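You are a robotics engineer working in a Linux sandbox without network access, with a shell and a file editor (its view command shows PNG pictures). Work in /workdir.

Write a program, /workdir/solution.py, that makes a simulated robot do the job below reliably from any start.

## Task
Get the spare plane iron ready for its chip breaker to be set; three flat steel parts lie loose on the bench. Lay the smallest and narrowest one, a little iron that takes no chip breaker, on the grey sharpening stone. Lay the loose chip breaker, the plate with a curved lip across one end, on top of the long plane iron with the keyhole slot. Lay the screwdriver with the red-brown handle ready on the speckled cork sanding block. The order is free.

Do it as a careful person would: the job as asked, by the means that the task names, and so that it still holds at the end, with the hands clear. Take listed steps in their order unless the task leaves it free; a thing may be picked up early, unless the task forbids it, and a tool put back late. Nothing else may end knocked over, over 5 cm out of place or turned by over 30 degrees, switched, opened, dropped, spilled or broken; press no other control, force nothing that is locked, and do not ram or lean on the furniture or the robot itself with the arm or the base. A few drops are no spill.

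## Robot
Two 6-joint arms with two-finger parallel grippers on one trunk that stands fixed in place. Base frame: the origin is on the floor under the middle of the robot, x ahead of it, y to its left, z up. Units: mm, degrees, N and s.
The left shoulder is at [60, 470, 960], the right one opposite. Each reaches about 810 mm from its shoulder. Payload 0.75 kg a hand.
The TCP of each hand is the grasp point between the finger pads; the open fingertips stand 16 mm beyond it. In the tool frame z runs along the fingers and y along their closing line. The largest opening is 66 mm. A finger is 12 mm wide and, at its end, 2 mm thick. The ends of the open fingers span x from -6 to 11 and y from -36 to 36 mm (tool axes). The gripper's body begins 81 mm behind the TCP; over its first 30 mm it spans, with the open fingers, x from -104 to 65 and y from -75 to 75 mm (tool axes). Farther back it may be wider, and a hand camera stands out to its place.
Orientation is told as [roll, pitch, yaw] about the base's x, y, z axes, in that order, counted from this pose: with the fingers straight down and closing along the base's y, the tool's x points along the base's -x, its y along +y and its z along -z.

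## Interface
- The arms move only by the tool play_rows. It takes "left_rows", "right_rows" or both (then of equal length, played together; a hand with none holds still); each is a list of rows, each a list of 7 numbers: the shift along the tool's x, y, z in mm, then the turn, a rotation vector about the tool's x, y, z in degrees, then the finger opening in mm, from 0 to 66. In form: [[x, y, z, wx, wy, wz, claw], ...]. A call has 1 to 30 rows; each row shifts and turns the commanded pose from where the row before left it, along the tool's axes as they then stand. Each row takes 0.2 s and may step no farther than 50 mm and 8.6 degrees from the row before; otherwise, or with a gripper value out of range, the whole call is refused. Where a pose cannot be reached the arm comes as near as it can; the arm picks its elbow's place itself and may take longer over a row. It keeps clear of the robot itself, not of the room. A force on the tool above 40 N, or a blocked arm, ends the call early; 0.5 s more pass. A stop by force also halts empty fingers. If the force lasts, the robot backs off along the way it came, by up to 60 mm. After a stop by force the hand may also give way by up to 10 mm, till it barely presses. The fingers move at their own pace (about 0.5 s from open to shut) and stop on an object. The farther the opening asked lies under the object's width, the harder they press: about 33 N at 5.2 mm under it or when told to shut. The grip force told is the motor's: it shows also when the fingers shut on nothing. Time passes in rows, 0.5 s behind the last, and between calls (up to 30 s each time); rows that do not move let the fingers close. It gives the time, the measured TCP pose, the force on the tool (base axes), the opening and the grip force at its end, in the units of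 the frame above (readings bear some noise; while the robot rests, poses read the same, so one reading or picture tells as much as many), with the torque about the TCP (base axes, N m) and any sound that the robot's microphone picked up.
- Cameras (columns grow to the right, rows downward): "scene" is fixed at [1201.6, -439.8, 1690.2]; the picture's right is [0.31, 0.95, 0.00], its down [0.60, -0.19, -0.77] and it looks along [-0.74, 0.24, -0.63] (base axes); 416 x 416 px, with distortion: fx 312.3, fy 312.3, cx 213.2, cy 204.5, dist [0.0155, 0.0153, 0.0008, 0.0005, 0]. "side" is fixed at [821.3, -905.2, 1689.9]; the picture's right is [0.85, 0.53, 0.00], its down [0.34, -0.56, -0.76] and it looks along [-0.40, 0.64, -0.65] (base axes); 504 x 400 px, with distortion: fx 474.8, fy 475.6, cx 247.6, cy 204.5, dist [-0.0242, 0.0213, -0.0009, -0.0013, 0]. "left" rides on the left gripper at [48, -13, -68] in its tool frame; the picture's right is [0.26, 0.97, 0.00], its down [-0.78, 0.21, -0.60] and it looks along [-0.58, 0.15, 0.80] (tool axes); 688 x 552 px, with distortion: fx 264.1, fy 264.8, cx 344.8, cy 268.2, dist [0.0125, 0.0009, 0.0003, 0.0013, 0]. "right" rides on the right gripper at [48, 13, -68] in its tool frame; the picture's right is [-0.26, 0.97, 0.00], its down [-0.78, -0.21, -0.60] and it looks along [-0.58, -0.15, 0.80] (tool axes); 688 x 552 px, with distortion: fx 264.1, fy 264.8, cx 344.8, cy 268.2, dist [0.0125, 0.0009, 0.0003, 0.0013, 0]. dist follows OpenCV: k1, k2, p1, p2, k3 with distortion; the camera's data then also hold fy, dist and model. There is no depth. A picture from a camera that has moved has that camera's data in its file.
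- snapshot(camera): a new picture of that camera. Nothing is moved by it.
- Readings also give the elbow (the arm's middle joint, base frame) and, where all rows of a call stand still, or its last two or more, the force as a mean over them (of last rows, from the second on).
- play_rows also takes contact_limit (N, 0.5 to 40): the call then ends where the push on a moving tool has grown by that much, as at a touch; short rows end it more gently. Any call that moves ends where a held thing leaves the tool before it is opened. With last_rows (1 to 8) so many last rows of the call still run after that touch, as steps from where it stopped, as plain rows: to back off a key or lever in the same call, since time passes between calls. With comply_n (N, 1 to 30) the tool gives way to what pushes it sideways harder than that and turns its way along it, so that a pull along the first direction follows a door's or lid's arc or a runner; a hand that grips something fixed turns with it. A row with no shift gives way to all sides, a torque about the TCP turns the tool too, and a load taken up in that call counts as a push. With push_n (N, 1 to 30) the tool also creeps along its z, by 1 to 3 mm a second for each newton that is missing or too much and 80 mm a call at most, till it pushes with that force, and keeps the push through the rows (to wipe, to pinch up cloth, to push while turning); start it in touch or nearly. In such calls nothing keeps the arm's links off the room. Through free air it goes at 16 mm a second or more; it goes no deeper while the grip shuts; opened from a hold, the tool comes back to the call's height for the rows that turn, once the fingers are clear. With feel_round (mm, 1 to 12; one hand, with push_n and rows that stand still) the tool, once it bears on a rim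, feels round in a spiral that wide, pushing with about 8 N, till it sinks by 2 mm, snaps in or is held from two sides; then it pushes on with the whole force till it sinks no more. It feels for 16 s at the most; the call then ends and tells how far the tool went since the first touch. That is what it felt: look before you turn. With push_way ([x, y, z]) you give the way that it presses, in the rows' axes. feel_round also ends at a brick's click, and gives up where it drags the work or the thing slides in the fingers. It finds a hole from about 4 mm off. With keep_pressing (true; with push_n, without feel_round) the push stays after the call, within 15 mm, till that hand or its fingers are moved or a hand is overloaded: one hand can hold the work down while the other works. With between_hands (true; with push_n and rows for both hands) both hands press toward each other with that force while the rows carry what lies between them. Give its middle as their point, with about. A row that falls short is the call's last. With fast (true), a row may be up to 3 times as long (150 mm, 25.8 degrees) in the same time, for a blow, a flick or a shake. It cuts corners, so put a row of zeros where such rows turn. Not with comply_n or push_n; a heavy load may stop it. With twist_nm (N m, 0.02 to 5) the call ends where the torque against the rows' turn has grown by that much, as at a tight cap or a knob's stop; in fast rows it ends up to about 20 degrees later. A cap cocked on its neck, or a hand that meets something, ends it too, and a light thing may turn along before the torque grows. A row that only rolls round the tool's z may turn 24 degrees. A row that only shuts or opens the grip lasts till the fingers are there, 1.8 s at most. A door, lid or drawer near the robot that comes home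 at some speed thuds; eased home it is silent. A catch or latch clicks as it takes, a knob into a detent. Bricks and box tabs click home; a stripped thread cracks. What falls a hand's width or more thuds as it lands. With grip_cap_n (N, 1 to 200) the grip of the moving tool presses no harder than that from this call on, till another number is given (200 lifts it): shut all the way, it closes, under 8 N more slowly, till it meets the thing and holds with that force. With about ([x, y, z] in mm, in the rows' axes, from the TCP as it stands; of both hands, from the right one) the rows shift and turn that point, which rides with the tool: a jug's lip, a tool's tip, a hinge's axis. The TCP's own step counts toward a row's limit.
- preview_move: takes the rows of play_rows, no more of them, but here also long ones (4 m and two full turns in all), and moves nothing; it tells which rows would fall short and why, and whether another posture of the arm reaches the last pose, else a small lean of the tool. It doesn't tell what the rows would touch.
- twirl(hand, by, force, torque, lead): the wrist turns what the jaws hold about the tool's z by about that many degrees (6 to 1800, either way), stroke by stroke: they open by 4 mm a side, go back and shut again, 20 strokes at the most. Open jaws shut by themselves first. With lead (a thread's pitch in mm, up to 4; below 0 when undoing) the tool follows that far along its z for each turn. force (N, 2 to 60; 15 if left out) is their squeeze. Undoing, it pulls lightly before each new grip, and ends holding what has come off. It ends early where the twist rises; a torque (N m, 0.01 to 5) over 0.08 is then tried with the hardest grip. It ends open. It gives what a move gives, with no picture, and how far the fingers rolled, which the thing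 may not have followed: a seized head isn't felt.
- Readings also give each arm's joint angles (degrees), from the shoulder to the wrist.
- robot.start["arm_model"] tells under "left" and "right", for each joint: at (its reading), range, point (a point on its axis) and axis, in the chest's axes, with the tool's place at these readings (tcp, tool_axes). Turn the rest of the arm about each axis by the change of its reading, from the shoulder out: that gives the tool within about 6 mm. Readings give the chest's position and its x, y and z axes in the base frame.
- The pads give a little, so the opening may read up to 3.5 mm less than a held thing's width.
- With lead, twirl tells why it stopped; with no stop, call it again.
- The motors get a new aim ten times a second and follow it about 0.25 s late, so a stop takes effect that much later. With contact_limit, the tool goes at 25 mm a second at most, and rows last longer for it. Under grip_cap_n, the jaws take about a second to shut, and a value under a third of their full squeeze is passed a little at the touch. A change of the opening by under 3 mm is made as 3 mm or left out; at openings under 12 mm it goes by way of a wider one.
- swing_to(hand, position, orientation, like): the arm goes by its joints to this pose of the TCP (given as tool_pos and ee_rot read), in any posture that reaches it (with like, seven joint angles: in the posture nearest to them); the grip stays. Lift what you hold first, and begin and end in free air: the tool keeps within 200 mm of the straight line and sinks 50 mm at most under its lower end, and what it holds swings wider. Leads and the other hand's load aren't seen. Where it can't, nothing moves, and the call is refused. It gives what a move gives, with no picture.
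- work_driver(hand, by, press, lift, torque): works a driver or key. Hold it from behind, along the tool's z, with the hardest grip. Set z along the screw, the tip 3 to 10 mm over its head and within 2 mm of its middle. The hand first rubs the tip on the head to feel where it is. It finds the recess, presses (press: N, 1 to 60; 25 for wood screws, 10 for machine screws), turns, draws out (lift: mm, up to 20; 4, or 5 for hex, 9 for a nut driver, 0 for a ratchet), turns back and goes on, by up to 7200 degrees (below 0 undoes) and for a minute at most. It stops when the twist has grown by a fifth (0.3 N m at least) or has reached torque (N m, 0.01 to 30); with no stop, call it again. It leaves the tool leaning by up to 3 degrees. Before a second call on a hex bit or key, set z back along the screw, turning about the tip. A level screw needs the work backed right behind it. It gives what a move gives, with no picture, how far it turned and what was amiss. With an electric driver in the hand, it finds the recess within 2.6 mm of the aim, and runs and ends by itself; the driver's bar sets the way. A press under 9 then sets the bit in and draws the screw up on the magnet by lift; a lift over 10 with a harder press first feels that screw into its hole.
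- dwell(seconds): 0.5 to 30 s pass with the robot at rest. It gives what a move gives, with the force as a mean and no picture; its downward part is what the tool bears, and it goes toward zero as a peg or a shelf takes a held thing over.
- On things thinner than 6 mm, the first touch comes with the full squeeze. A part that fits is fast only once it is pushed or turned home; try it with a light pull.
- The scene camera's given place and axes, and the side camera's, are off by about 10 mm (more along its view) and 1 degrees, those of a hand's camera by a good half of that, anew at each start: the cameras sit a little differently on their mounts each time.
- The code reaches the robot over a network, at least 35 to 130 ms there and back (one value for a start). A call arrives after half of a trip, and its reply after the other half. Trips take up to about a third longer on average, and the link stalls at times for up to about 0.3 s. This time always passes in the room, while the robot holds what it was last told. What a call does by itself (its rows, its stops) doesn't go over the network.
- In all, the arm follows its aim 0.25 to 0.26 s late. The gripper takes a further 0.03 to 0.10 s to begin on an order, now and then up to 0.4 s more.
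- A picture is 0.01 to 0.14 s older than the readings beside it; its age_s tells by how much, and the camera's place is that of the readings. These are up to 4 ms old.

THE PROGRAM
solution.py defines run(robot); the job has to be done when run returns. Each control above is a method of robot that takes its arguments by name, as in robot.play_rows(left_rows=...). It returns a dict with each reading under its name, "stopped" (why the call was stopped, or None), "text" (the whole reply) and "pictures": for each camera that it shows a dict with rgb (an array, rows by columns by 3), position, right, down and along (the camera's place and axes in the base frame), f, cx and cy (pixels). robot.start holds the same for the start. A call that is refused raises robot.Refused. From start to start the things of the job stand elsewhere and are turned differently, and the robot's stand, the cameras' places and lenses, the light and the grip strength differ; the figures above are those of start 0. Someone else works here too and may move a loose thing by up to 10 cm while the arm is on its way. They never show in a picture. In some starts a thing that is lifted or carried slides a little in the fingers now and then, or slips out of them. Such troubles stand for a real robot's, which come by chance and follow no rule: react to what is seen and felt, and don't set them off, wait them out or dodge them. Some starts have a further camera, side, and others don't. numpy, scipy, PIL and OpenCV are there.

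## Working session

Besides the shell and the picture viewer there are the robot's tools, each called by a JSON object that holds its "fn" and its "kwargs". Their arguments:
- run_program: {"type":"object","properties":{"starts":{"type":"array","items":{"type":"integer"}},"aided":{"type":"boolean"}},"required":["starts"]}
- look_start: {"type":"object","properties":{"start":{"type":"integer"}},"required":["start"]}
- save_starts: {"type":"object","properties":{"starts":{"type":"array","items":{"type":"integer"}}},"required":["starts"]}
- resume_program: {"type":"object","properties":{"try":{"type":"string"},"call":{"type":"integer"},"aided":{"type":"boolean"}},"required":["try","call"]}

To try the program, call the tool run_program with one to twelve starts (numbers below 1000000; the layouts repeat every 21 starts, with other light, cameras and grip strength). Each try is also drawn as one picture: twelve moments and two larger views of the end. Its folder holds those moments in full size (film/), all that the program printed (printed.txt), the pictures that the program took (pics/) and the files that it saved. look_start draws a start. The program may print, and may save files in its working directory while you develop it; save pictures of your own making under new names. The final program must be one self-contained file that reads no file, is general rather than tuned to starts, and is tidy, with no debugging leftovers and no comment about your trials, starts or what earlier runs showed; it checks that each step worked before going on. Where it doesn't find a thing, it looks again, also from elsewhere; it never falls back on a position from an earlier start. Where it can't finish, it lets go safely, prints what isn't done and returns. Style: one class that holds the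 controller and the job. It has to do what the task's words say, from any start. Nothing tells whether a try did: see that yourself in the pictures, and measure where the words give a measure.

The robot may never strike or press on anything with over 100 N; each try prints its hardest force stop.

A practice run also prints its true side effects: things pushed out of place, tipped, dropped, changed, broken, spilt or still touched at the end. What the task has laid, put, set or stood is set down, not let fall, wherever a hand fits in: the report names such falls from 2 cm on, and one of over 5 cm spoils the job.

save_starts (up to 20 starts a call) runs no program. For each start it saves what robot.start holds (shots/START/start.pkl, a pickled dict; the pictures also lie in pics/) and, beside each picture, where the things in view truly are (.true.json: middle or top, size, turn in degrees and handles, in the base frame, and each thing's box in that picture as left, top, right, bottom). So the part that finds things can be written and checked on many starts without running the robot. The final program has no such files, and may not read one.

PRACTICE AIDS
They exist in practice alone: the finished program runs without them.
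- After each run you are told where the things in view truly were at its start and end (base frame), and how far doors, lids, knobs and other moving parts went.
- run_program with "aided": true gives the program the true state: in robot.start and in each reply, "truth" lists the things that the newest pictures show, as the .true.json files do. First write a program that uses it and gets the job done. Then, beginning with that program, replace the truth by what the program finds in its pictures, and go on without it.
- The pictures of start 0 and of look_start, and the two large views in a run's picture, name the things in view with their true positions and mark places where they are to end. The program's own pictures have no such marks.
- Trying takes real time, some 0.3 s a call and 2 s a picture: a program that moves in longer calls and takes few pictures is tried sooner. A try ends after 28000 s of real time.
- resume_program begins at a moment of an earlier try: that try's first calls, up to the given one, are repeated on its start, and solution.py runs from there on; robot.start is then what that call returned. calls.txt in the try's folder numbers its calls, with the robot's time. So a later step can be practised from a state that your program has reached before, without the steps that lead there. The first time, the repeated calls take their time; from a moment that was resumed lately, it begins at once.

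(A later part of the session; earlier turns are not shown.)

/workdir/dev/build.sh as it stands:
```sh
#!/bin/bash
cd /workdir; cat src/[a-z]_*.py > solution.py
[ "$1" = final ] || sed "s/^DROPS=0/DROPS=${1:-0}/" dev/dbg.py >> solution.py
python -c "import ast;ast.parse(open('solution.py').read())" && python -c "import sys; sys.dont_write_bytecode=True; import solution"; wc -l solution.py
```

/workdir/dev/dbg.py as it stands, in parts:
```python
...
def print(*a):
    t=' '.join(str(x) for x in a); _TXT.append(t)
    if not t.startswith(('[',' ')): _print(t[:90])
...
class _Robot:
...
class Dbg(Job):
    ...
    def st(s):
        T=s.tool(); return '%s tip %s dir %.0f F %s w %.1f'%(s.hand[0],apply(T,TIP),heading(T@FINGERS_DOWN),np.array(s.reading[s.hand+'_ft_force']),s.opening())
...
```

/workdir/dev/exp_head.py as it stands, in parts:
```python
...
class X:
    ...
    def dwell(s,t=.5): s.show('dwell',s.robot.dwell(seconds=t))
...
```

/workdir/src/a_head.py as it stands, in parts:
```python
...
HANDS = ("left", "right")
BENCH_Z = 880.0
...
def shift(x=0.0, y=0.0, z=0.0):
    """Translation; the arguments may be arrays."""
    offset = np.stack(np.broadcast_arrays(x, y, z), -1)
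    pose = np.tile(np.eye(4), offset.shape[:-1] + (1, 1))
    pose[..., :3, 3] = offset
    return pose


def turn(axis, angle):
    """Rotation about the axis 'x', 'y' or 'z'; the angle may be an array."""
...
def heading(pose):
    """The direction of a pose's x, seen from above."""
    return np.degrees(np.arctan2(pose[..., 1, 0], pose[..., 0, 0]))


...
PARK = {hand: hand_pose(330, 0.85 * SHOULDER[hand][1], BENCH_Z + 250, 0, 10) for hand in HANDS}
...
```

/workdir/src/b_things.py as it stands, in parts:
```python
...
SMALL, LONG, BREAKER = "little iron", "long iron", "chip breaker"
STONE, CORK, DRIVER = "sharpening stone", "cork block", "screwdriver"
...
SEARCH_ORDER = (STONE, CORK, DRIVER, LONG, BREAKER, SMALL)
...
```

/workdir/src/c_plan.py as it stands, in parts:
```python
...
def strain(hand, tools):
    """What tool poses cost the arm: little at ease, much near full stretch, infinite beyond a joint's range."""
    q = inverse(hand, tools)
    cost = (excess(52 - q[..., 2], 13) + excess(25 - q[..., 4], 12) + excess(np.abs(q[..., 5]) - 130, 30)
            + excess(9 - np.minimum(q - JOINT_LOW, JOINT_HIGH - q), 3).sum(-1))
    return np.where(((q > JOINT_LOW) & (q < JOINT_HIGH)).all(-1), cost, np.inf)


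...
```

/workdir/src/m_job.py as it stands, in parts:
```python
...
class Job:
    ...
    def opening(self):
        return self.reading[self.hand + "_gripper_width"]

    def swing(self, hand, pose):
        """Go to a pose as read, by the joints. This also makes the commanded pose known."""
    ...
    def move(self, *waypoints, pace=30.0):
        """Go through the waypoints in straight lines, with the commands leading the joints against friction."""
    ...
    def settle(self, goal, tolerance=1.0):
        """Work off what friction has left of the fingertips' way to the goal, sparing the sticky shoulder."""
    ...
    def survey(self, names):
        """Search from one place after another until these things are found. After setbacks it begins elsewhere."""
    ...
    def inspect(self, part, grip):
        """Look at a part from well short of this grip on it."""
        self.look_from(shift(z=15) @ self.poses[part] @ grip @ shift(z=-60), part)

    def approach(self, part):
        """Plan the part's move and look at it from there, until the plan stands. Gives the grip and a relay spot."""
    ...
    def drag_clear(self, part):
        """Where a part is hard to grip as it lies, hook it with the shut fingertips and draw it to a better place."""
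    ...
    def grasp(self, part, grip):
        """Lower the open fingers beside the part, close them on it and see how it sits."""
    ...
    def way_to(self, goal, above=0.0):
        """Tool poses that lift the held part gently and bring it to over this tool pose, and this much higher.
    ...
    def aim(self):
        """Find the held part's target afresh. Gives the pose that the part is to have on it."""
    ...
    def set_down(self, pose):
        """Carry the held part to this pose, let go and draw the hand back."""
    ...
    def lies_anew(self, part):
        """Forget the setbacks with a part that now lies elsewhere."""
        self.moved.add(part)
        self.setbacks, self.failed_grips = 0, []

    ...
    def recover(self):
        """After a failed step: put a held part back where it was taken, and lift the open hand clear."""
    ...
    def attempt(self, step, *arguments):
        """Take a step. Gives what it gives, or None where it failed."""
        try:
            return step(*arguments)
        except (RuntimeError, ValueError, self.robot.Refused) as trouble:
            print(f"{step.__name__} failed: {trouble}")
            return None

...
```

View /workdir/tmp/m1.png

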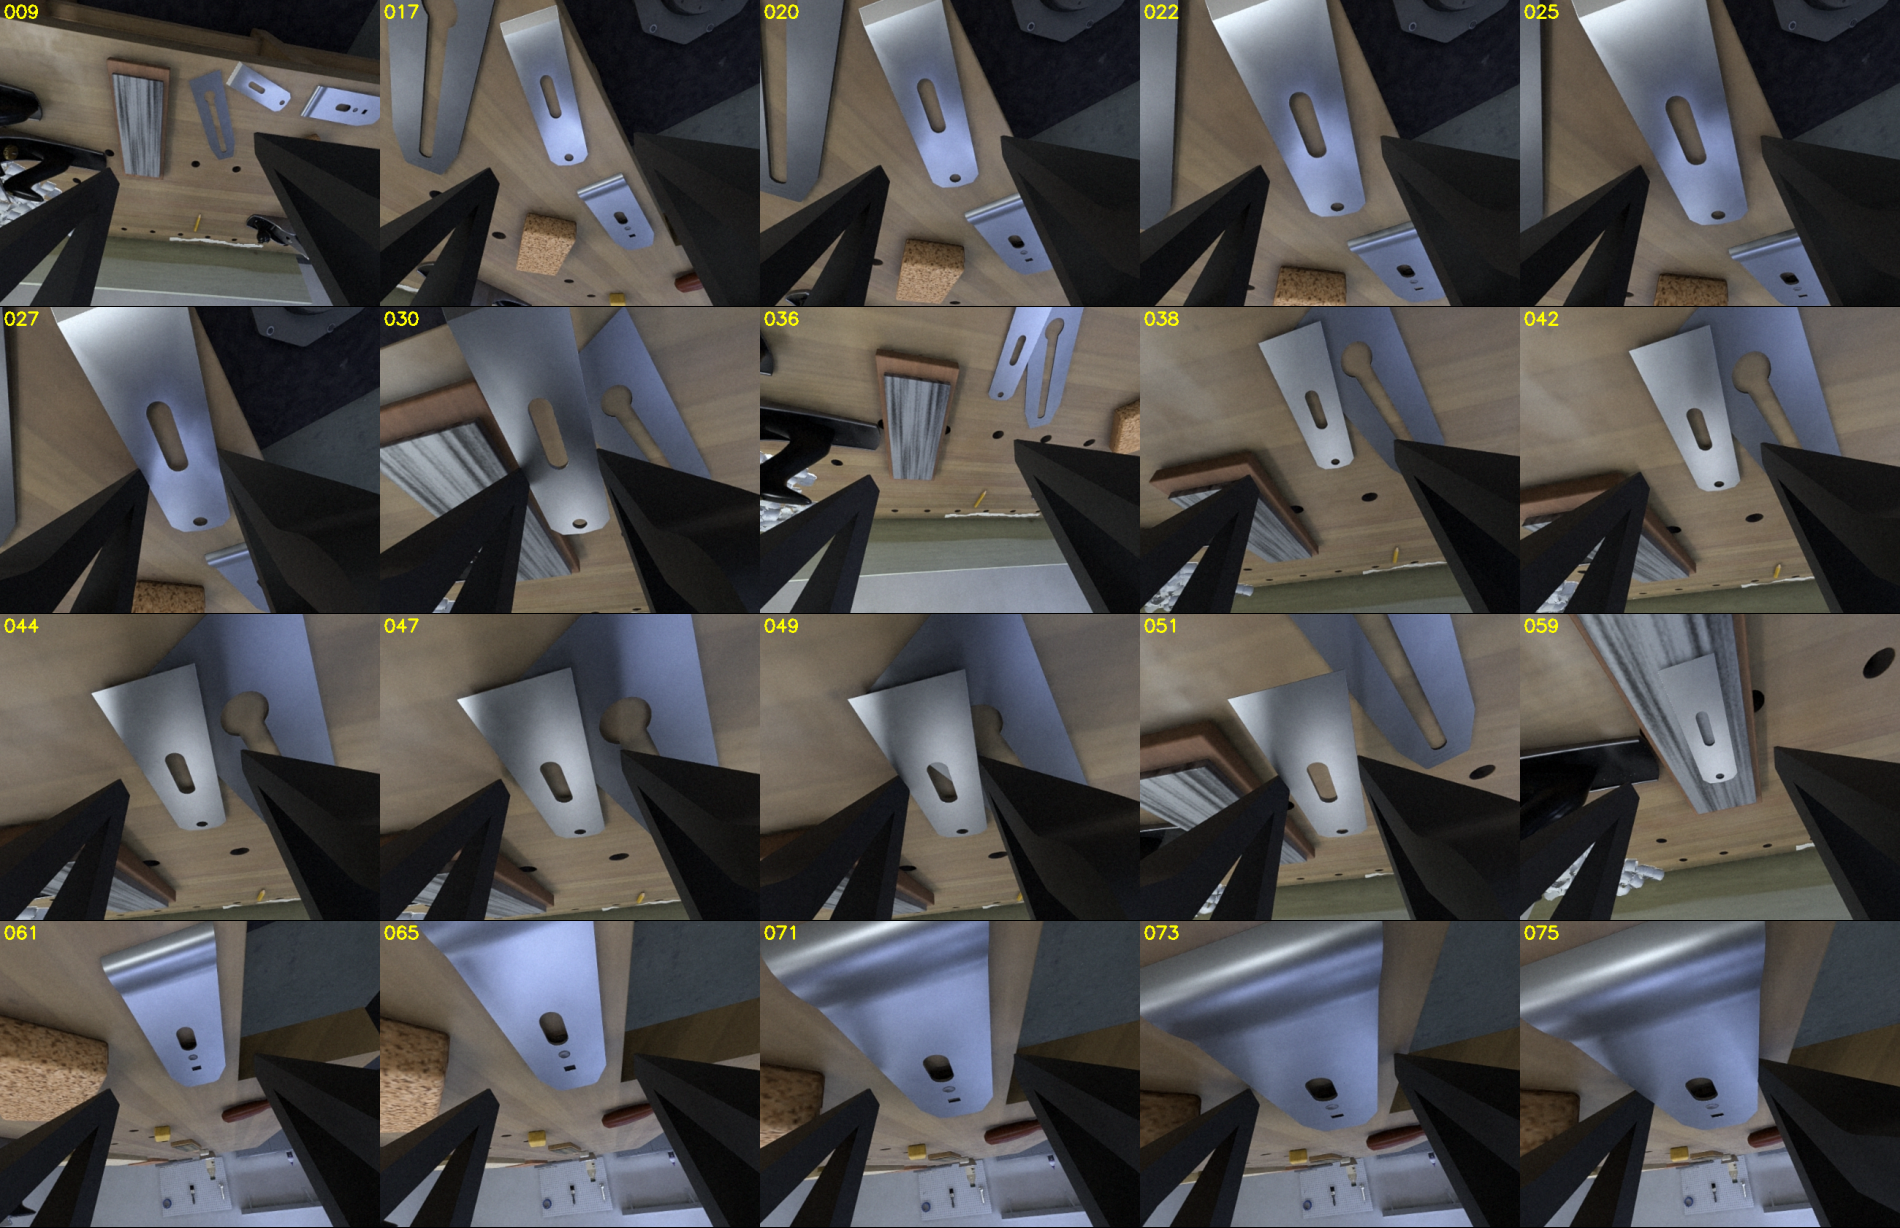

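```bash
cd /workdir && cp solution.py final_v1.py && cat > solution.py <<'E'
def show(o):
    for t in o.get('truth') or []:
        if t['name'] in ('diamond sharpening stone','block plane iron'): print('%.2f'%o['time'],t['name'][:8],t['centre'],t.get('yaw'),t.get('tilt'))
def run(robot):
    s=robot.start
    print(s['time'],s['right_tool_pos'],s['right_gripper_width'],s['right_ft_force'],s.get('stopped'))
    print([l for l in s['text'].split('\n') if 'sound' in l.lower() or 'heard' in l.lower()])
    for i in range(4):
        show(robot.snapshot(camera='scene'))
        robot.dwell(seconds=0.5)
E
```

```text
(no output)
```

{"fn": "resume_program", "kwargs": {"try": "027_start1236", "call": 25, "aided": true}}

```text
start 1236: the program crashed; ended at 40 s after 1 calls; force stops 0; side effects: block iron tipped; stone was pushed out of place; picture: runs/028_start1236/film.png
truly, at the start (base frame, mm): block plane iron middle [434.0, -76.0, 881.0], turned -18.0 degrees; diamond sharpening stone middle [540.0, -270.0, 893.0], turned 90.0 degrees; spare chip breaker middle [440.0, 73.0, 888.0], turned 0.0 degrees; spare iron middle [504.0, -132.0, 881.0], turned -63.0 degrees; chip breaker screwdriver middle [356.0, 274.0, 890.0], turned -76.0 degrees; sanding block middle [555.0, 73.0, 895.0], turned -137.0 degrees; spare chip breaker screw middle [440.0, 92.0, 883.0], turned to 179.9 degrees (shut 0.0, open 180.0); beeswax block middle [560.0, 350.0, 891.0], turned 70.0 degrees
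truly, at the end (base frame, mm): block plane iron middle [489.0, -186.0, 883.0], turned 94.0 degrees; diamond sharpening stone middle [621.0, -298.0, 893.0], turned 90.0 degrees; spare chip breaker middle [440.0, 73.0, 888.0], turned 0.0 degrees; spare iron middle [504.0, -132.0, 881.0], turned -63.0 degrees; chip breaker screwdriver middle [356.0, 274.0, 890.0], turned -76.0 degrees; sanding block middle [555.0, 73.0, 895.0], turned -137.0 degrees; jack plane depth wheel middle [612.0, -522.0, 915.0], turned to 60.0 degrees (shut -120.0, open 240.0); jack plane middle [610.0, -528.0, 948.0], turned -9.0 degrees; jack plane iron middle [609.0, -535.0, 950.0], turned -9.0 degrees; smoothing plane middle [507.0, -566.0, 942.0], turned -8.0 degrees; smoothing plane iron middle [508.0, -559.0, 950.0], turned -8.0 degrees; wood shaving middle [739.0, -509.0, 887.0], turned 64.0 degrees; wood shaving middle [710.0, -542.0, 890.0], turned 166.0 degrees; wood shaving middle [654.0, -572.0, 892.0], turned 65.0 degrees; wood shaving middle [762.0, -506.0, 890.0], turned -138.0 degrees; wood shaving middle [690.0, -564.0, 889.0], turned 46.0 degrees
truly, parts that move: spare chip breaker screw turns from 0 (shut) to 180 (open) degrees: 179.9 at the start, 179.9 to 179.9 on the way, 179.9 at the end; smoothing plane depth wheel turns from -120 (shut) to 240 (open) degrees: 60 at the start, 60 to 60 on the way, 60 at the end; jack plane lateral lever turns from -24 (shut) to 24 (open) degrees: 0 at the start, 0 to 0 on the way, 0 at the end; jack plane cam lever turns from 0 (shut) to 95 (open) degrees: -0 at the start, -0 to -0 on the way, -0 at the end; jack plane depth wheel turns from -120 (shut) to 240 (open) degrees: 60 at the start, 60 to 60 on the way, 60 at the end
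39.6 [537.7, -264.6, 945.0] 0.0 [3.0, 0.4, 0.9] stopped in row 5 (right hand): the held thing left the tool; the commanded pose is now the measured one
[]
Traceback (most recent call last):
  File "solution.py", line 9, in run
    show(robot.snapshot(camera='scene'))
    ~~~~^^^^^^^^^^^^^^^^^^^^^^^^^^^^^^^^
  File "solution.py", line 3, in show
    if t['name'] in ('diamond sharpening stone','block plane iron'): print('%.2f'%o['time'],t['name'][:8],t['centre'],t.get('yaw'),t.get('tilt'))
                                                                                  ~^^^^^^^^
KeyError: 'time'
```

```bash
cd /workdir && cat > solution.py <<'E'
import numpy as np
from scipy.spatial.transform import Rotation
def show(o,r):
    print('%.2f'%r['time'],r['right_tool_pos'],r['right_gripper_width'],r['stopped'] and r['stopped'][:60],[(t['centre'],t.get('yaw'),t.get('tilt')) for t in o.get('truth') or [] if t['name'] in ('diamond sharpening stone','block plane iron')])
def run(robot):
    r=robot.dwell(seconds=0.5); show(robot.snapshot(camera='right'),r)
    r=robot.dwell(seconds=3); show(robot.snapshot(camera='right'),r)
    R=Rotation.from_euler('xyz',r['right_ee_rot'],degrees=True).as_matrix()@np.diag([-1,1,-1])
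    way=R.T@(np.array([540,-268,r['right_tool_pos'][2]])-r['right_tool_pos'])
    for i in range(4):
        r=robot.play_rows(right_rows=[[*(way/4).tolist(),0,0,0,0]]); show(robot.snapshot(camera='right'),r)
    r=robot.dwell(seconds=2); show(robot.snapshot(camera='right'),r)
E
```

```text
(no output)
```

{"fn": "resume_program", "kwargs": {"try": "027_start1236", "call": 24, "aided": true}}

```text
start 1236: the program ran to its end; ended at 49 s after 14 calls; force stops 0; side effects: block iron tipped; picture: runs/029_start1236/film.png
truly, at the start (base frame, mm): block plane iron middle [434.0, -76.0, 881.0], turned -18.0 degrees; diamond sharpening stone middle [540.0, -270.0, 893.0], turned 90.0 degrees; spare chip breaker middle [440.0, 73.0, 888.0], turned 0.0 degrees; spare iron middle [504.0, -132.0, 881.0], turned -63.0 degrees; chip breaker screwdriver middle [356.0, 274.0, 890.0], turned -76.0 degrees; sanding block middle [555.0, 73.0, 895.0], turned -137.0 degrees; spare chip breaker screw middle [440.0, 92.0, 883.0], turned to 179.9 degrees (shut 0.0, open 180.0); beeswax block middle [560.0, 350.0, 891.0], turned 70.0 degrees
truly, at the end (base frame, mm): block plane iron middle [491.0, -160.0, 884.0], turned 102.0 degrees; diamond sharpening stone middle [621.0, -296.0, 893.0], turned 90.0 degrees; spare chip breaker middle [440.0, 73.0, 888.0], turned 0.0 degrees; spare iron middle [504.0, -132.0, 881.0], turned -63.0 degrees; chip breaker screwdriver middle [356.0, 274.0, 890.0], turned -76.0 degrees; sanding block middle [555.0, 73.0, 895.0], turned -137.0 degrees; jack plane depth wheel middle [612.0, -522.0, 915.0], turned to 60.0 degrees (shut -120.0, open 240.0); jack plane middle [610.0, -528.0, 948.0], turned -9.0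 degrees; jack plane iron middle [609.0, -535.0, 950.0], turned -9.0 degrees; smoothing plane middle [507.0, -566.0, 942.0], turned -8.0 degrees; smoothing plane iron middle [508.0, -559.0, 950.0], turned -8.0 degrees; wood shaving middle [739.0, -509.0, 887.0], turned 64.0 degrees; wood shaving middle [710.0, -542.0, 890.0], turned 166.0 degrees; wood shaving middle [654.0, -572.0, 892.0], turned 65.0 degrees; wood shaving middle [762.0, -506.0, 890.0], turned -138.0 degrees; beeswax block middle [560.0, 350.0, 891.0], turned 70.0 degrees
truly, parts that move: spare chip breaker screw turns from 0 (shut) to 180 (open) degrees: 179.9 at the start, 179.9 to 179.9 on the way, 179.9 at the end; smoothing plane depth wheel turns from -120 (shut) to 240 (open) degrees: 60 at the start, 60 to 60 on the way, 60 at the end; jack plane lateral lever turns from -24 (shut) to 24 (open) degrees: 0 at the start, 0 to 0 on the way, 0 at the end; jack plane cam lever turns from 0 (shut) to 95 (open) degrees: -0 at the start, -0 to -0 on the way, -0 at the end; jack plane depth wheel turns from -120 (shut) to 240 (open) degrees: 60 at the start, 60 to 60 on the way, 60 at the end
38.20 [459.3, -195.6, 949.0] 34.0 None [([451.0, -191.0, 932.0], -90.0, 5), ([540.0, -270.0, 893.0], 90.0, 0)]
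42.00 [459.3, -196.2, 949.4] 34.0 None [([451.0, -192.0, 932.0], -90.0, 5), ([540.0, -270.0, 893.0], 90.0, 0)]
42.80 [478.5, -215.0, 959.2] 34.0 None [([471.0, -211.0, 942.0], -90.0, 6), ([540.0, -270.0, 893.0], 90.0, 0)]
44.40 [497.3, -231.3, 963.7] 0.0 stopped in row 1 (right hand): the held thing left the tool; [([491.0, -160.0, 884.0], 102.0, 180), ([540.0, -270.0, 893.0], 90.0, 0)]
45.20 [514.5, -248.5, 969.3] 0.0 None [([491.0, -160.0, 884.0], 102.0, 180), ([540.0, -270.0, 893.0], 90.0, 0)]
46.00 [535.7, -264.8, 968.7] 0.0 None [([491.0, -160.0, 884.0], 102.0, 180), ([549.0, -273.0, 893.0], 90.0, 0)]
48.60 [536.6, -264.8, 968.8] 0.0 None [([491.0, -160.0, 884.0], 102.0, 180), ([621.0, -296.0, 893.0], 90.0, 0)]
```

```bash
cd /workdir && cat > dev/exp_flip.py <<'E'

CONDS=[(22,0),(11,0),(20,45),(11,45)]
def _tilt(J):
    for t in J.robot.last.get('truth') or []:
        if t['name']=='block plane iron': return t
def _cycle(J,h,dy):
    s=J; s.survey([SMALL,STONE]); s.drag_clear(SMALL); grip,spot=s.approach(SMALL); before=_tilt(s)
    if s.pending and before: print(' RES',*s.pending,before.get('tilt'),before['centre'],'setbacks',s.setbacks); s.pending=None
    s.grasp(SMALL,grip)
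    if spot is not None:
        s.set_down(shift(z=s.poses[SMALL][2,3]-BENCH_Z)@spot); s.lies_anew(SMALL); s.inspect(SMALL,grip); return False
    P=s.aim(); T=s.poses[STONE]; yaw=180*round(heading(np.linalg.inv(T)@P)/180); side=np.sign(T[1,1]); g=np.linalg.inv(s.held[1])
    ext=55*np.sin(np.radians(dy))+17.5*np.cos(np.radians(dy))+8; d=s.rng.uniform(0,ext); x=s.rng.uniform(-15,25)*np.sign(T[0,0])
    c=[T@shift(x,side*(38+d),26+h)@turn('z',yaw+k*dy)@g for k in(1,-1)]; c.sort(key=lambda t:float(strain(s.hand,t))); goal=c[0]
    s.move(*s.way_to(goal),goal); s.settle(goal,1.5); s.robot.snapshot(camera=s.hand); t=_tilt(s); w=s.opening(); s.P('DROP',SMALL,s.st())
    s.pending=(h,dy,round(ext,1),round(d,1),t and t['centre'][2],t and t.get('tilt'))
    for w in (w+7,0): s.claw[s.hand]=float(w); s.reading=s.robot.play_rows(**{s.hand+'_rows':[[0]*6+[float(w)]]})
    s.recover(); return True
def run(robot):
    J=Dbg(_Robot(robot)); J.tag=''; J.drops={}; J.pending=None; J.rng=np.random.default_rng(int(abs(robot.start['left_tool_pos'][0]*1000+robot.start['right_tool_pos'][1]*77))+SEED)
    try:
        for hand in HANDS: J.swing(hand,PARK[hand])
        J.attempt(J.survey,SEARCH_ORDER); k=0; fails=0
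        while k<NDROPS and fails<8:
            r=J.attempt(_cycle,J,*CONDS[k%len(CONDS)])
            if r is None: J.setbacks+=1; fails+=1; J.attempt(J.recover)
            elif r: k+=1; fails=0
        _print('drops',k)
    finally:
        for v in _LOG[:-60]: v['view'].pop('rgb',None)
        pickle.dump(dict(views=_LOG,moves=_MOV),open('log.pkl','wb')); open('dbg.txt','w').write('\n'.join(_TXT)+'\n')
def print(*a): _TXT.append(' '.join(str(x) for x in a))
E
dev/build.sh 0 && (echo "SEED=0; NDROPS=32"; cat dev/exp_flip.py) >> solution.py && python -c "import ast;ast.parse(open('solution.py').read())"
```

```text
1563 solution.py
```

{"fn": "run_program", "kwargs": {"starts": [1231,1237,1240,217,222], "aided": true}}

```text
start 1231: the program ran to its end; ended at 1311 s after 1087 calls; force stops 0; side effects: none; picture: runs/030_start1231/film.png
truly, at the start (base frame, mm): block plane iron middle [440.0, -59.0, 881.0], turned 66.0 degrees; diamond sharpening stone middle [540.0, -270.0, 893.0], turned 90.0 degrees; spare chip breaker middle [440.0, 73.0, 888.0], turned 0.0 degrees; spare iron middle [504.0, -132.0, 881.0], turned -63.0 degrees; chip breaker screwdriver middle [560.0, 218.0, 890.0], turned 50.0 degrees; sanding block middle [535.0, 63.0, 895.0], turned 108.0 degrees; spare chip breaker screw middle [440.0, 92.0, 883.0], turned to 179.9 degrees (shut 0.0, open 180.0); beeswax block middle [560.0, 350.0, 891.0], turned 70.0 degrees; smoothing plane lateral lever middle [515.0, -515.0, 985.0], turned to 0.0 degrees (shut -24.0, open 24.0); smoothing plane cam lever middle [512.0, -538.0, 988.0], turned to -0.0 degrees (shut 0.0, open 95.0)
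truly, at the end (base frame, mm): block plane iron middle [536.0, -183.0, 881.0], turned 123.0 degrees; diamond sharpening stone middle [540.0, -270.0, 893.0], turned 90.0 degrees; spare chip breaker middle [440.0, 73.0, 888.0], turned 0.0 degrees; spare iron middle [506.0, -130.0, 881.0], turned -67.0 degrees; chip breaker screwdriver middle [560.0, 218.0, 890.0], turned 50.0 degrees; sanding block middle [535.0, 63.0, 895.0], turned 108.0 degrees; spare chip breaker screw middle [440.0, 92.0, 883.0], turned to 179.9 degrees (shut 0.0, open 180.0); yellow pencil middle [840.0, -110.0, 883.0], turned 0.0 degrees; smoothing plane lateral lever middle [515.0, -515.0, 985.0], turned to 0.0 degrees (shut -24.0, open 24.0); jack plane middle [610.0, -528.0, 948.0], turned -9.0 degrees; beeswax block middle [560.0, 350.0, 891.0], turned 70.0 degrees; smoothing plane cam lever middle [512.0, -538.0, 988.0], turned to -0.0 degrees (shut 0.0, open 95.0); jack plane iron middle [609.0, -535.0, 950.0], turned -9.0 degrees; smoothing plane middle [507.0, -566.0, 942.0], turned -8.0 degrees; smoothing plane iron middle [508.0, -559.0, 950.0], turned -8.0 degrees; smoothing plane lever cap middle [505.0, -585.0, 939.0], turned -8.0 degrees
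truly, parts that move: spare chip breaker screw turns from 0 (shut) to 180 (open) degrees: 179.9 at the start, 179.9 to 179.9 on the way, 179.9 at the end; smoothing plane lateral lever turns from -24 (shut) to 24 (open) degrees: 0 at the start, 0 to 0 on the way, 0 at the end; smoothing plane cam lever turns from 0 (shut) to 95 (open) degrees: -0 at the start, -0 to -0 on the way, -0 at the end; jack plane lateral lever turns from -24 (shut) to 24 (open) degrees: 0 at the start, 0 to 0 on the way, 0 at the end; jack plane cam lever turns from 0 (shut) to 95 (open) degrees: -0 at the start, -0 to -0 on the way, -0 at the end; smoothing plane depth wheel turns from -120 (shut) to 240 (open) degrees: 60 at the start, 60 to 60 on the way, 60 at the end; short jack plane depth wheel turns from -120 (shut) to 240 (open) degrees: 60 at the start, 60 to 60 on the way, 60 at the end; short jack plane cam lever turns from 0 (shut) to 95 (open) degrees: -0 at the start, -0 to -0 on the way, -0 at the end
drops 32

start 1237: the program ran to its end; ended at 1424 s after 1207 calls; force stops 14, the hardest at 40 N; side effects: none; picture: runs/030_start1237/film.png
truly, at the start (base frame, mm): block plane iron middle [463.0, -73.0, 881.0], turned 117.0 degrees; diamond sharpening stone middle [540.0, -270.0, 893.0], turned 90.0 degrees; spare chip breaker middle [440.0, 73.0, 888.0], turned 0.0 degrees; spare iron middle [504.0, -132.0, 881.0], turned -63.0 degrees; chip breaker screwdriver middle [423.0, 274.0, 890.0], turned -169.0 degrees; sanding block middle [548.0, 220.0, 895.0], turned -138.0 degrees; spare chip breaker screw middle [440.0, 92.0, 883.0], turned to 179.9 degrees (shut 0.0, open 180.0); beeswax block middle [560.0, 350.0, 891.0], turned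 70.0 degrees; smoothing plane lateral lever middle [515.0, -515.0, 985.0], turned to 0.0 degrees (shut -24.0, open 24.0); smoothing plane cam lever middle [512.0, -538.0, 988.0], turned to -0.0 degrees (shut 0.0, open 95.0)
truly, at the end (base frame, mm): block plane iron middle [549.0, -199.0, 897.0], turned 126.0 degrees; diamond sharpening stone middle [540.0, -270.0, 893.0], turned 90.0 degrees; spare chip breaker middle [440.0, 73.0, 888.0], turned 0.0 degrees; spare iron middle [536.0, -160.0, 881.0], turned -63.0 degrees; chip breaker screwdriver middle [423.0, 274.0, 890.0], turned -169.0 degrees; sanding block middle [548.0, 220.0, 895.0], turned -138.0 degrees; smoothing plane lateral lever middle [515.0, -515.0, 985.0], turned to 0.0 degrees (shut -24.0, open 24.0); jack plane cam lever middle [613.0, -515.0, 988.0], turned to -0.0 degrees (shut 0.0, open 95.0); yellow pencil middle [840.0, -110.0, 883.0], turned 0.0 degrees; jack plane middle [610.0, -528.0, 948.0], turned -9.0 degrees; jack plane iron middle [609.0, -535.0, 950.0], turned -9.0 degrees; smoothing plane cam lever middle [512.0, -538.0, 988.0], turned to -0.0 degrees (shut 0.0, open 95.0); beeswax block middle [560.0, 350.0, 891.0], turned 70.0 degrees; smoothing plane middle [507.0, -566.0, 942.0], turned -8.0 degrees; smoothing plane iron middle [508.0, -559.0, 950.0], turned -8.0 degrees; jack plane lever cap middle [605.0, -561.0, 939.0], turned -9.0 degrees
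truly, parts that move: spare chip breaker screw turns from 0 (shut) to 180 (open) degrees: 179.9 at the start, 179.9 to 179.9 on the way, 179.9 at the end; smoothing plane lateral lever turns from -24 (shut) to 24 (open) degrees: 0 at the start, 0 to 0 on the way, 0 at the end; smoothing plane cam lever turns from 0 (shut) to 95 (open) degrees: -0 at the start, -0 to -0 on the way, -0 at the end; smoothing plane depth wheel turns from -120 (shut) to 240 (open) degrees: 60 at the start, 60 to 60 on the way, 60 at the end; jack plane cam lever turns from 0 (shut) to 95 (open) degrees: -0 at the start, -0 to -0 on the way, -0 at the end; jack plane lateral lever turns from -24 (shut) to 24 (open) degrees: 0 at the start, 0 to 0 on the way, 0 at the end; short jack plane depth wheel turns from -120 (shut) to 240 (open) degrees: 60 at the start, 60 to 60 on the way, 60 at the end; short jack plane cam lever turns from 0 (shut) to 95 (open) degrees: -0 at the start, -0 to -0 on the way, -0 at the end
drops 32

start 1240: the program ran to its end; ended at 2458 s after 1873 calls; force stops 11, the hardest at 45 N; side effects: none; picture: runs/030_start1240/film.png
truly, at the start (base frame, mm): block plane iron middle [499.0, -17.0, 881.0], turned -89.0 degrees; diamond sharpening stone middle [540.0, -220.0, 893.0], turned 90.0 degrees; spare chip breaker middle [440.0, 123.0, 888.0], turned 0.0 degrees; spare iron middle [504.0, -82.0, 881.0], turned -63.0 degrees; chip breaker screwdriver middle [519.0, 298.0, 890.0], turned 109.0 degrees; sanding block middle [584.0, 78.0, 895.0], turned 167.0 degrees; spare chip breaker screw middle [440.0, 142.0, 883.0], turned to 179.9 degrees (shut 0.0, open 180.0); beeswax block middle [560.0, 400.0, 891.0], turned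 70.0 degrees; smoothing plane lateral lever middle [515.0, -465.0, 985.0], turned to 0.0 degrees (shut -24.0, open 24.0); short jack plane cam lever middle [806.0, 254.0, 985.0], turned to -0.0 degrees (shut 0.0, open 95.0); short jack plane lateral lever middle [807.0, 277.0, 983.0], turned to 0.0 degrees (shut -24.0, open 24.0)
truly, at the end (base frame, mm): block plane iron middle [569.0, -159.0, 891.0], turned 93.0 degrees; diamond sharpening stone middle [540.0, -220.0, 893.0], turned 90.0 degrees; spare chip breaker middle [440.0, 123.0, 888.0], turned 0.0 degrees; spare iron middle [525.0, -121.0, 881.0], turned -73.0 degrees; chip breaker screwdriver middle [519.0, 298.0, 890.0], turned 109.0 degrees; sanding block middle [584.0, 78.0, 895.0], turned 167.0 degrees; smoothing plane lateral lever middle [515.0, -465.0, 985.0], turned to 0.0 degrees (shut -24.0, open 24.0); smoothing plane cam lever middle [512.0, -488.0, 988.0], turned to -0.0 degrees (shut 0.0, open 95.0); smoothing plane iron middle [508.0, -509.0, 950.0], turned -8.0 degrees; beeswax block middle [560.0, 400.0, 891.0], turned 70.0 degrees; smoothing plane lever cap middle [505.0, -535.0, 939.0], turned -8.0 degrees; smoothing plane middle [507.0, -516.0, 942.0], turned -8.0 degrees; smoothing plane depth wheel middle [510.0, -496.0, 914.0], turned to 60.0 degrees (shut -120.0, open 240.0); smoothing plane chip breaker middle [505.0, -533.0, 932.0], turned -8.0 degrees; jack plane cam lever middle [613.0, -465.0, 988.0], turned to -0.0 degrees (shut 0.0, open 95.0); jack plane iron middle [609.0, -485.0, 950.0], turned -9.0 degrees
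truly, parts that move: spare chip breaker screw turns from 0 (shut) to 180 (open) degrees: 179.9 at the start, 179.9 to 179.9 on the way, 179.9 at the end; smoothing plane lateral lever turns from -24 (shut) to 24 (open) degrees: 0 at the start, 0 to 0 on the way, 0 at the end; short jack plane cam lever turns from 0 (shut) to 95 (open) degrees: -0 at the start, -0 to -0 on the way, -0 at the end; short jack plane lateral lever turns from -24 (shut) to 24 (open) degrees: 0 at the start, 0 to 0 on the way, 0 at the end; smoothing plane cam lever turns from 0 (shut) to 95 (open) degrees: -0 at the start, -0 to -0 on the way, -0 at the end; smoothing plane depth wheel turns from -120 (shut) to 240 (open) degrees: 60 at the start, 60 to 60 on the way, 60 at the end; jack plane cam lever turns from 0 (shut) to 95 (open) degrees: -0 at the start, -0 to -0 on the way, -0 at the end; jack plane lateral lever turns from -24 (shut) to 24 (open) degrees: 0 at the start, 0 to 0 on the way, 0 at the end
drops 30

start 217: the program ran to its end; ended at 1251 s after 1062 calls; force stops 3, the hardest at 49 N; side effects: none; picture: runs/030_start217/film.png
truly, at the start (base frame, mm): block plane iron middle [545.0, -34.0, 881.0], turned -48.0 degrees; diamond sharpening stone middle [540.0, -270.0, 893.0], turned 90.0 degrees; spare chip breaker middle [440.0, 73.0, 888.0], turned 0.0 degrees; spare iron middle [504.0, -132.0, 881.0], turned -63.0 degrees; chip breaker screwdriver middle [457.0, 343.0, 890.0], turned 150.0 degrees; sanding block middle [558.0, 107.0, 895.0], turned -55.0 degrees; spare chip breaker screw middle [440.0, 92.0, 883.0], turned to 179.9 degrees (shut 0.0, open 180.0); smoothing plane lever cap middle [505.0, -585.0, 939.0], turned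 -8.0 degrees; smoothing plane chip breaker middle [505.0, -583.0, 932.0], turned -8.0 degrees; smoothing plane iron middle [508.0, -559.0, 950.0], turned -8.0 degrees; smoothing plane cam lever middle [512.0, -538.0, 988.0], turned to -0.0 degrees (shut 0.0, open 95.0); poplar batten middle [549.0, -686.0, 884.0], turned -7.0 degrees; smoothing plane middle [507.0, -566.0, 942.0], turned -8.0 degrees; smoothing plane lateral lever middle [515.0, -515.0, 985.0], turned to 0.0 degrees (shut -24.0, open 24.0); smoothing plane depth wheel middle [510.0, -546.0, 914.0], turned to 60.0 degrees (shut -120.0, open 240.0); jack plane lever cap middle [605.0, -561.0, 939.0], turned -9.0 degrees
truly, at the end (base frame, mm): block plane iron middle [544.0, -204.0, 897.0], turned 128.0 degrees; diamond sharpening stone middle [540.0, -270.0, 893.0], turned 90.0 degrees; spare chip breaker middle [440.0, 73.0, 888.0], turned 0.0 degrees; spare iron middle [515.0, -134.0, 881.0], turned -62.0 degrees; chip breaker screwdriver middle [457.0, 343.0, 890.0], turned 150.0 degrees; sanding block middle [558.0, 107.0, 895.0], turned -55.0 degrees; jack plane lateral lever middle [616.0, -492.0, 986.0], turned to 0.0 degrees (shut -24.0, open 24.0); jack plane cam lever middle [613.0, -515.0, 988.0], turned to -0.0 degrees (shut 0.0, open 95.0); yellow pencil middle [840.0, -110.0, 883.0], turned 0.0 degrees; jack plane depth wheel middle [612.0, -522.0, 915.0], turned to 60.0 degrees (shut -120.0, open 240.0); jack plane middle [610.0, -528.0, 948.0], turned -9.0 degrees; jack plane iron middle [609.0, -535.0, 950.0], turned -9.0 degrees; smoothing plane cam lever middle [512.0, -538.0, 988.0], turned to -0.0 degrees (shut 0.0, open 95.0); smoothing plane depth wheel middle [510.0, -546.0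, 914.0], turned to 60.0 degrees (shut -120.0, open 240.0); smoothing plane middle [507.0, -566.0, 942.0], turned -8.0 degrees; smoothing plane iron middle [508.0, -559.0, 950.0], turned -8.0 degrees
truly, parts that move: spare chip breaker screw turns from 0 (shut) to 180 (open) degrees: 179.9 at the start, 179.9 to 179.9 on the way, 179.9 at the end; smoothing plane cam lever turns from 0 (shut) to 95 (open) degrees: -0 at the start, -0 to -0 on the way, -0 at the end; smoothing plane lateral lever turns from -24 (shut) to 24 (open) degrees: 0 at the start, 0 to 0 on the way, 0 at the end; smoothing plane depth wheel turns from -120 (shut) to 240 (open) degrees: 60 at the start, 60 to 60 on the way, 60 at the end; jack plane lateral lever turns from -24 (shut) to 24 (open) degrees: 0 at the start, 0 to 0 on the way, 0 at the end; jack plane cam lever turns from 0 (shut) to 95 (open) degrees: -0 at the start, -0 to -0 on the way, -0 at the end; short jack plane depth wheel turns from -120 (shut) to 240 (open) degrees: 60 at the start, 60 to 60 on the way, 60 at the end; short jack plane cam lever turns from 0 (shut) to 95 (open) degrees: -0 at the start, -0 to -0 on the way, -0 at the end
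drops 32

start 222: the program ran to its end; ended at 1478 s after 1264 calls; force stops 0; side effects: none; picture: runs/030_start222/film.png
truly, at the start (base frame, mm): block plane iron middle [604.0, -53.0, 881.0], turned -63.0 degrees; diamond sharpening stone middle [629.0, -251.0, 893.0], turned 89.0 degrees; spare chip breaker middle [490.0, 73.0, 888.0], turned 0.0 degrees; spare iron middle [554.0, -132.0, 881.0], turned -63.0 degrees; chip breaker screwdriver middle [465.0, 333.0, 890.0], turned 124.0 degrees; sanding block middle [679.0, 155.0, 895.0], turned 7.0 degrees; spare chip breaker screw middle [490.0, 92.0, 883.0], turned to 179.9 degrees (shut 0.0, open 180.0); beeswax block middle [610.0, 350.0, 891.0], turned 70.0 degrees
truly, at the end (base frame, mm): block plane iron middle [623.0, -183.0, 896.0], turned -51.0 degrees; diamond sharpening stone middle [629.0, -251.0, 893.0], turned 89.0 degrees; spare chip breaker middle [490.0, 73.0, 888.0], turned 0.0 degrees; spare iron middle [550.0, -124.0, 881.0], turned -60.0 degrees; chip breaker screwdriver middle [465.0, 333.0, 890.0], turned 124.0 degrees; sanding block middle [679.0, 155.0, 895.0], turned 7.0 degrees; yellow pencil middle [890.0, -110.0, 883.0], turned 0.0 degrees; jack plane lateral lever middle [666.0, -492.0, 986.0], turned to 0.0 degrees (shut -24.0, open 24.0); spare chip breaker screw middle [490.0, 92.0, 883.0], turned to 179.9 degrees (shut 0.0, open 180.0); jack plane cam lever middle [663.0, -515.0, 988.0], turned to -0.0 degrees (shut 0.0, open 95.0); smoothing plane lateral lever middle [565.0, -515.0, 985.0], turned to 0.0 degrees (shut -24.0, open 24.0); jack plane middle [660.0, -528.0, 948.0], turned -9.0 degrees; jack plane iron middle [659.0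, -535.0, 950.0], turned -9.0 degrees; wood shaving middle [789.0, -509.0, 887.0], turned 64.0 degrees; smoothing plane depth wheel middle [560.0, -546.0, 914.0], turned to 60.0 degrees (shut -120.0, open 240.0); wood shaving middle [812.0, -506.0, 890.0], turned -138.0 degrees
truly, parts that move: spare chip breaker screw turns from 0 (shut) to 180 (open) degrees: 179.9 at the start, 179.9 to 179.9 on the way, 179.9 at the end; smoothing plane lateral lever turns from -24 (shut) to 24 (open) degrees: 0 at the start, 0 to 0 on the way, 0 at the end; smoothing plane depth wheel turns from -120 (shut) to 240 (open) degrees: 60 at the start, 60 to 60 on the way, 60 at the end; jack plane lateral lever turns from -24 (shut) to 24 (open) degrees: 0 at the start, 0 to 0 on the way, 0 at the end; jack plane cam lever turns from 0 (shut) to 95 (open) degrees: -0 at the start, -0 to -0 on the way, -0 at the end; smoothing plane cam lever turns from 0 (shut) to 95 (open) degrees: -0 at the start, -0 to -0 on the way, -0 at the end; short jack plane depth wheel turns from -120 (shut) to 240 (open) degrees: 60 at the start, 60 to 60 on the way, 60 at the end; short jack plane cam lever turns from 0 (shut) to 95 (open) degrees: -0 at the start, -0 to -0 on the way, -0 at the end
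drops 32
```

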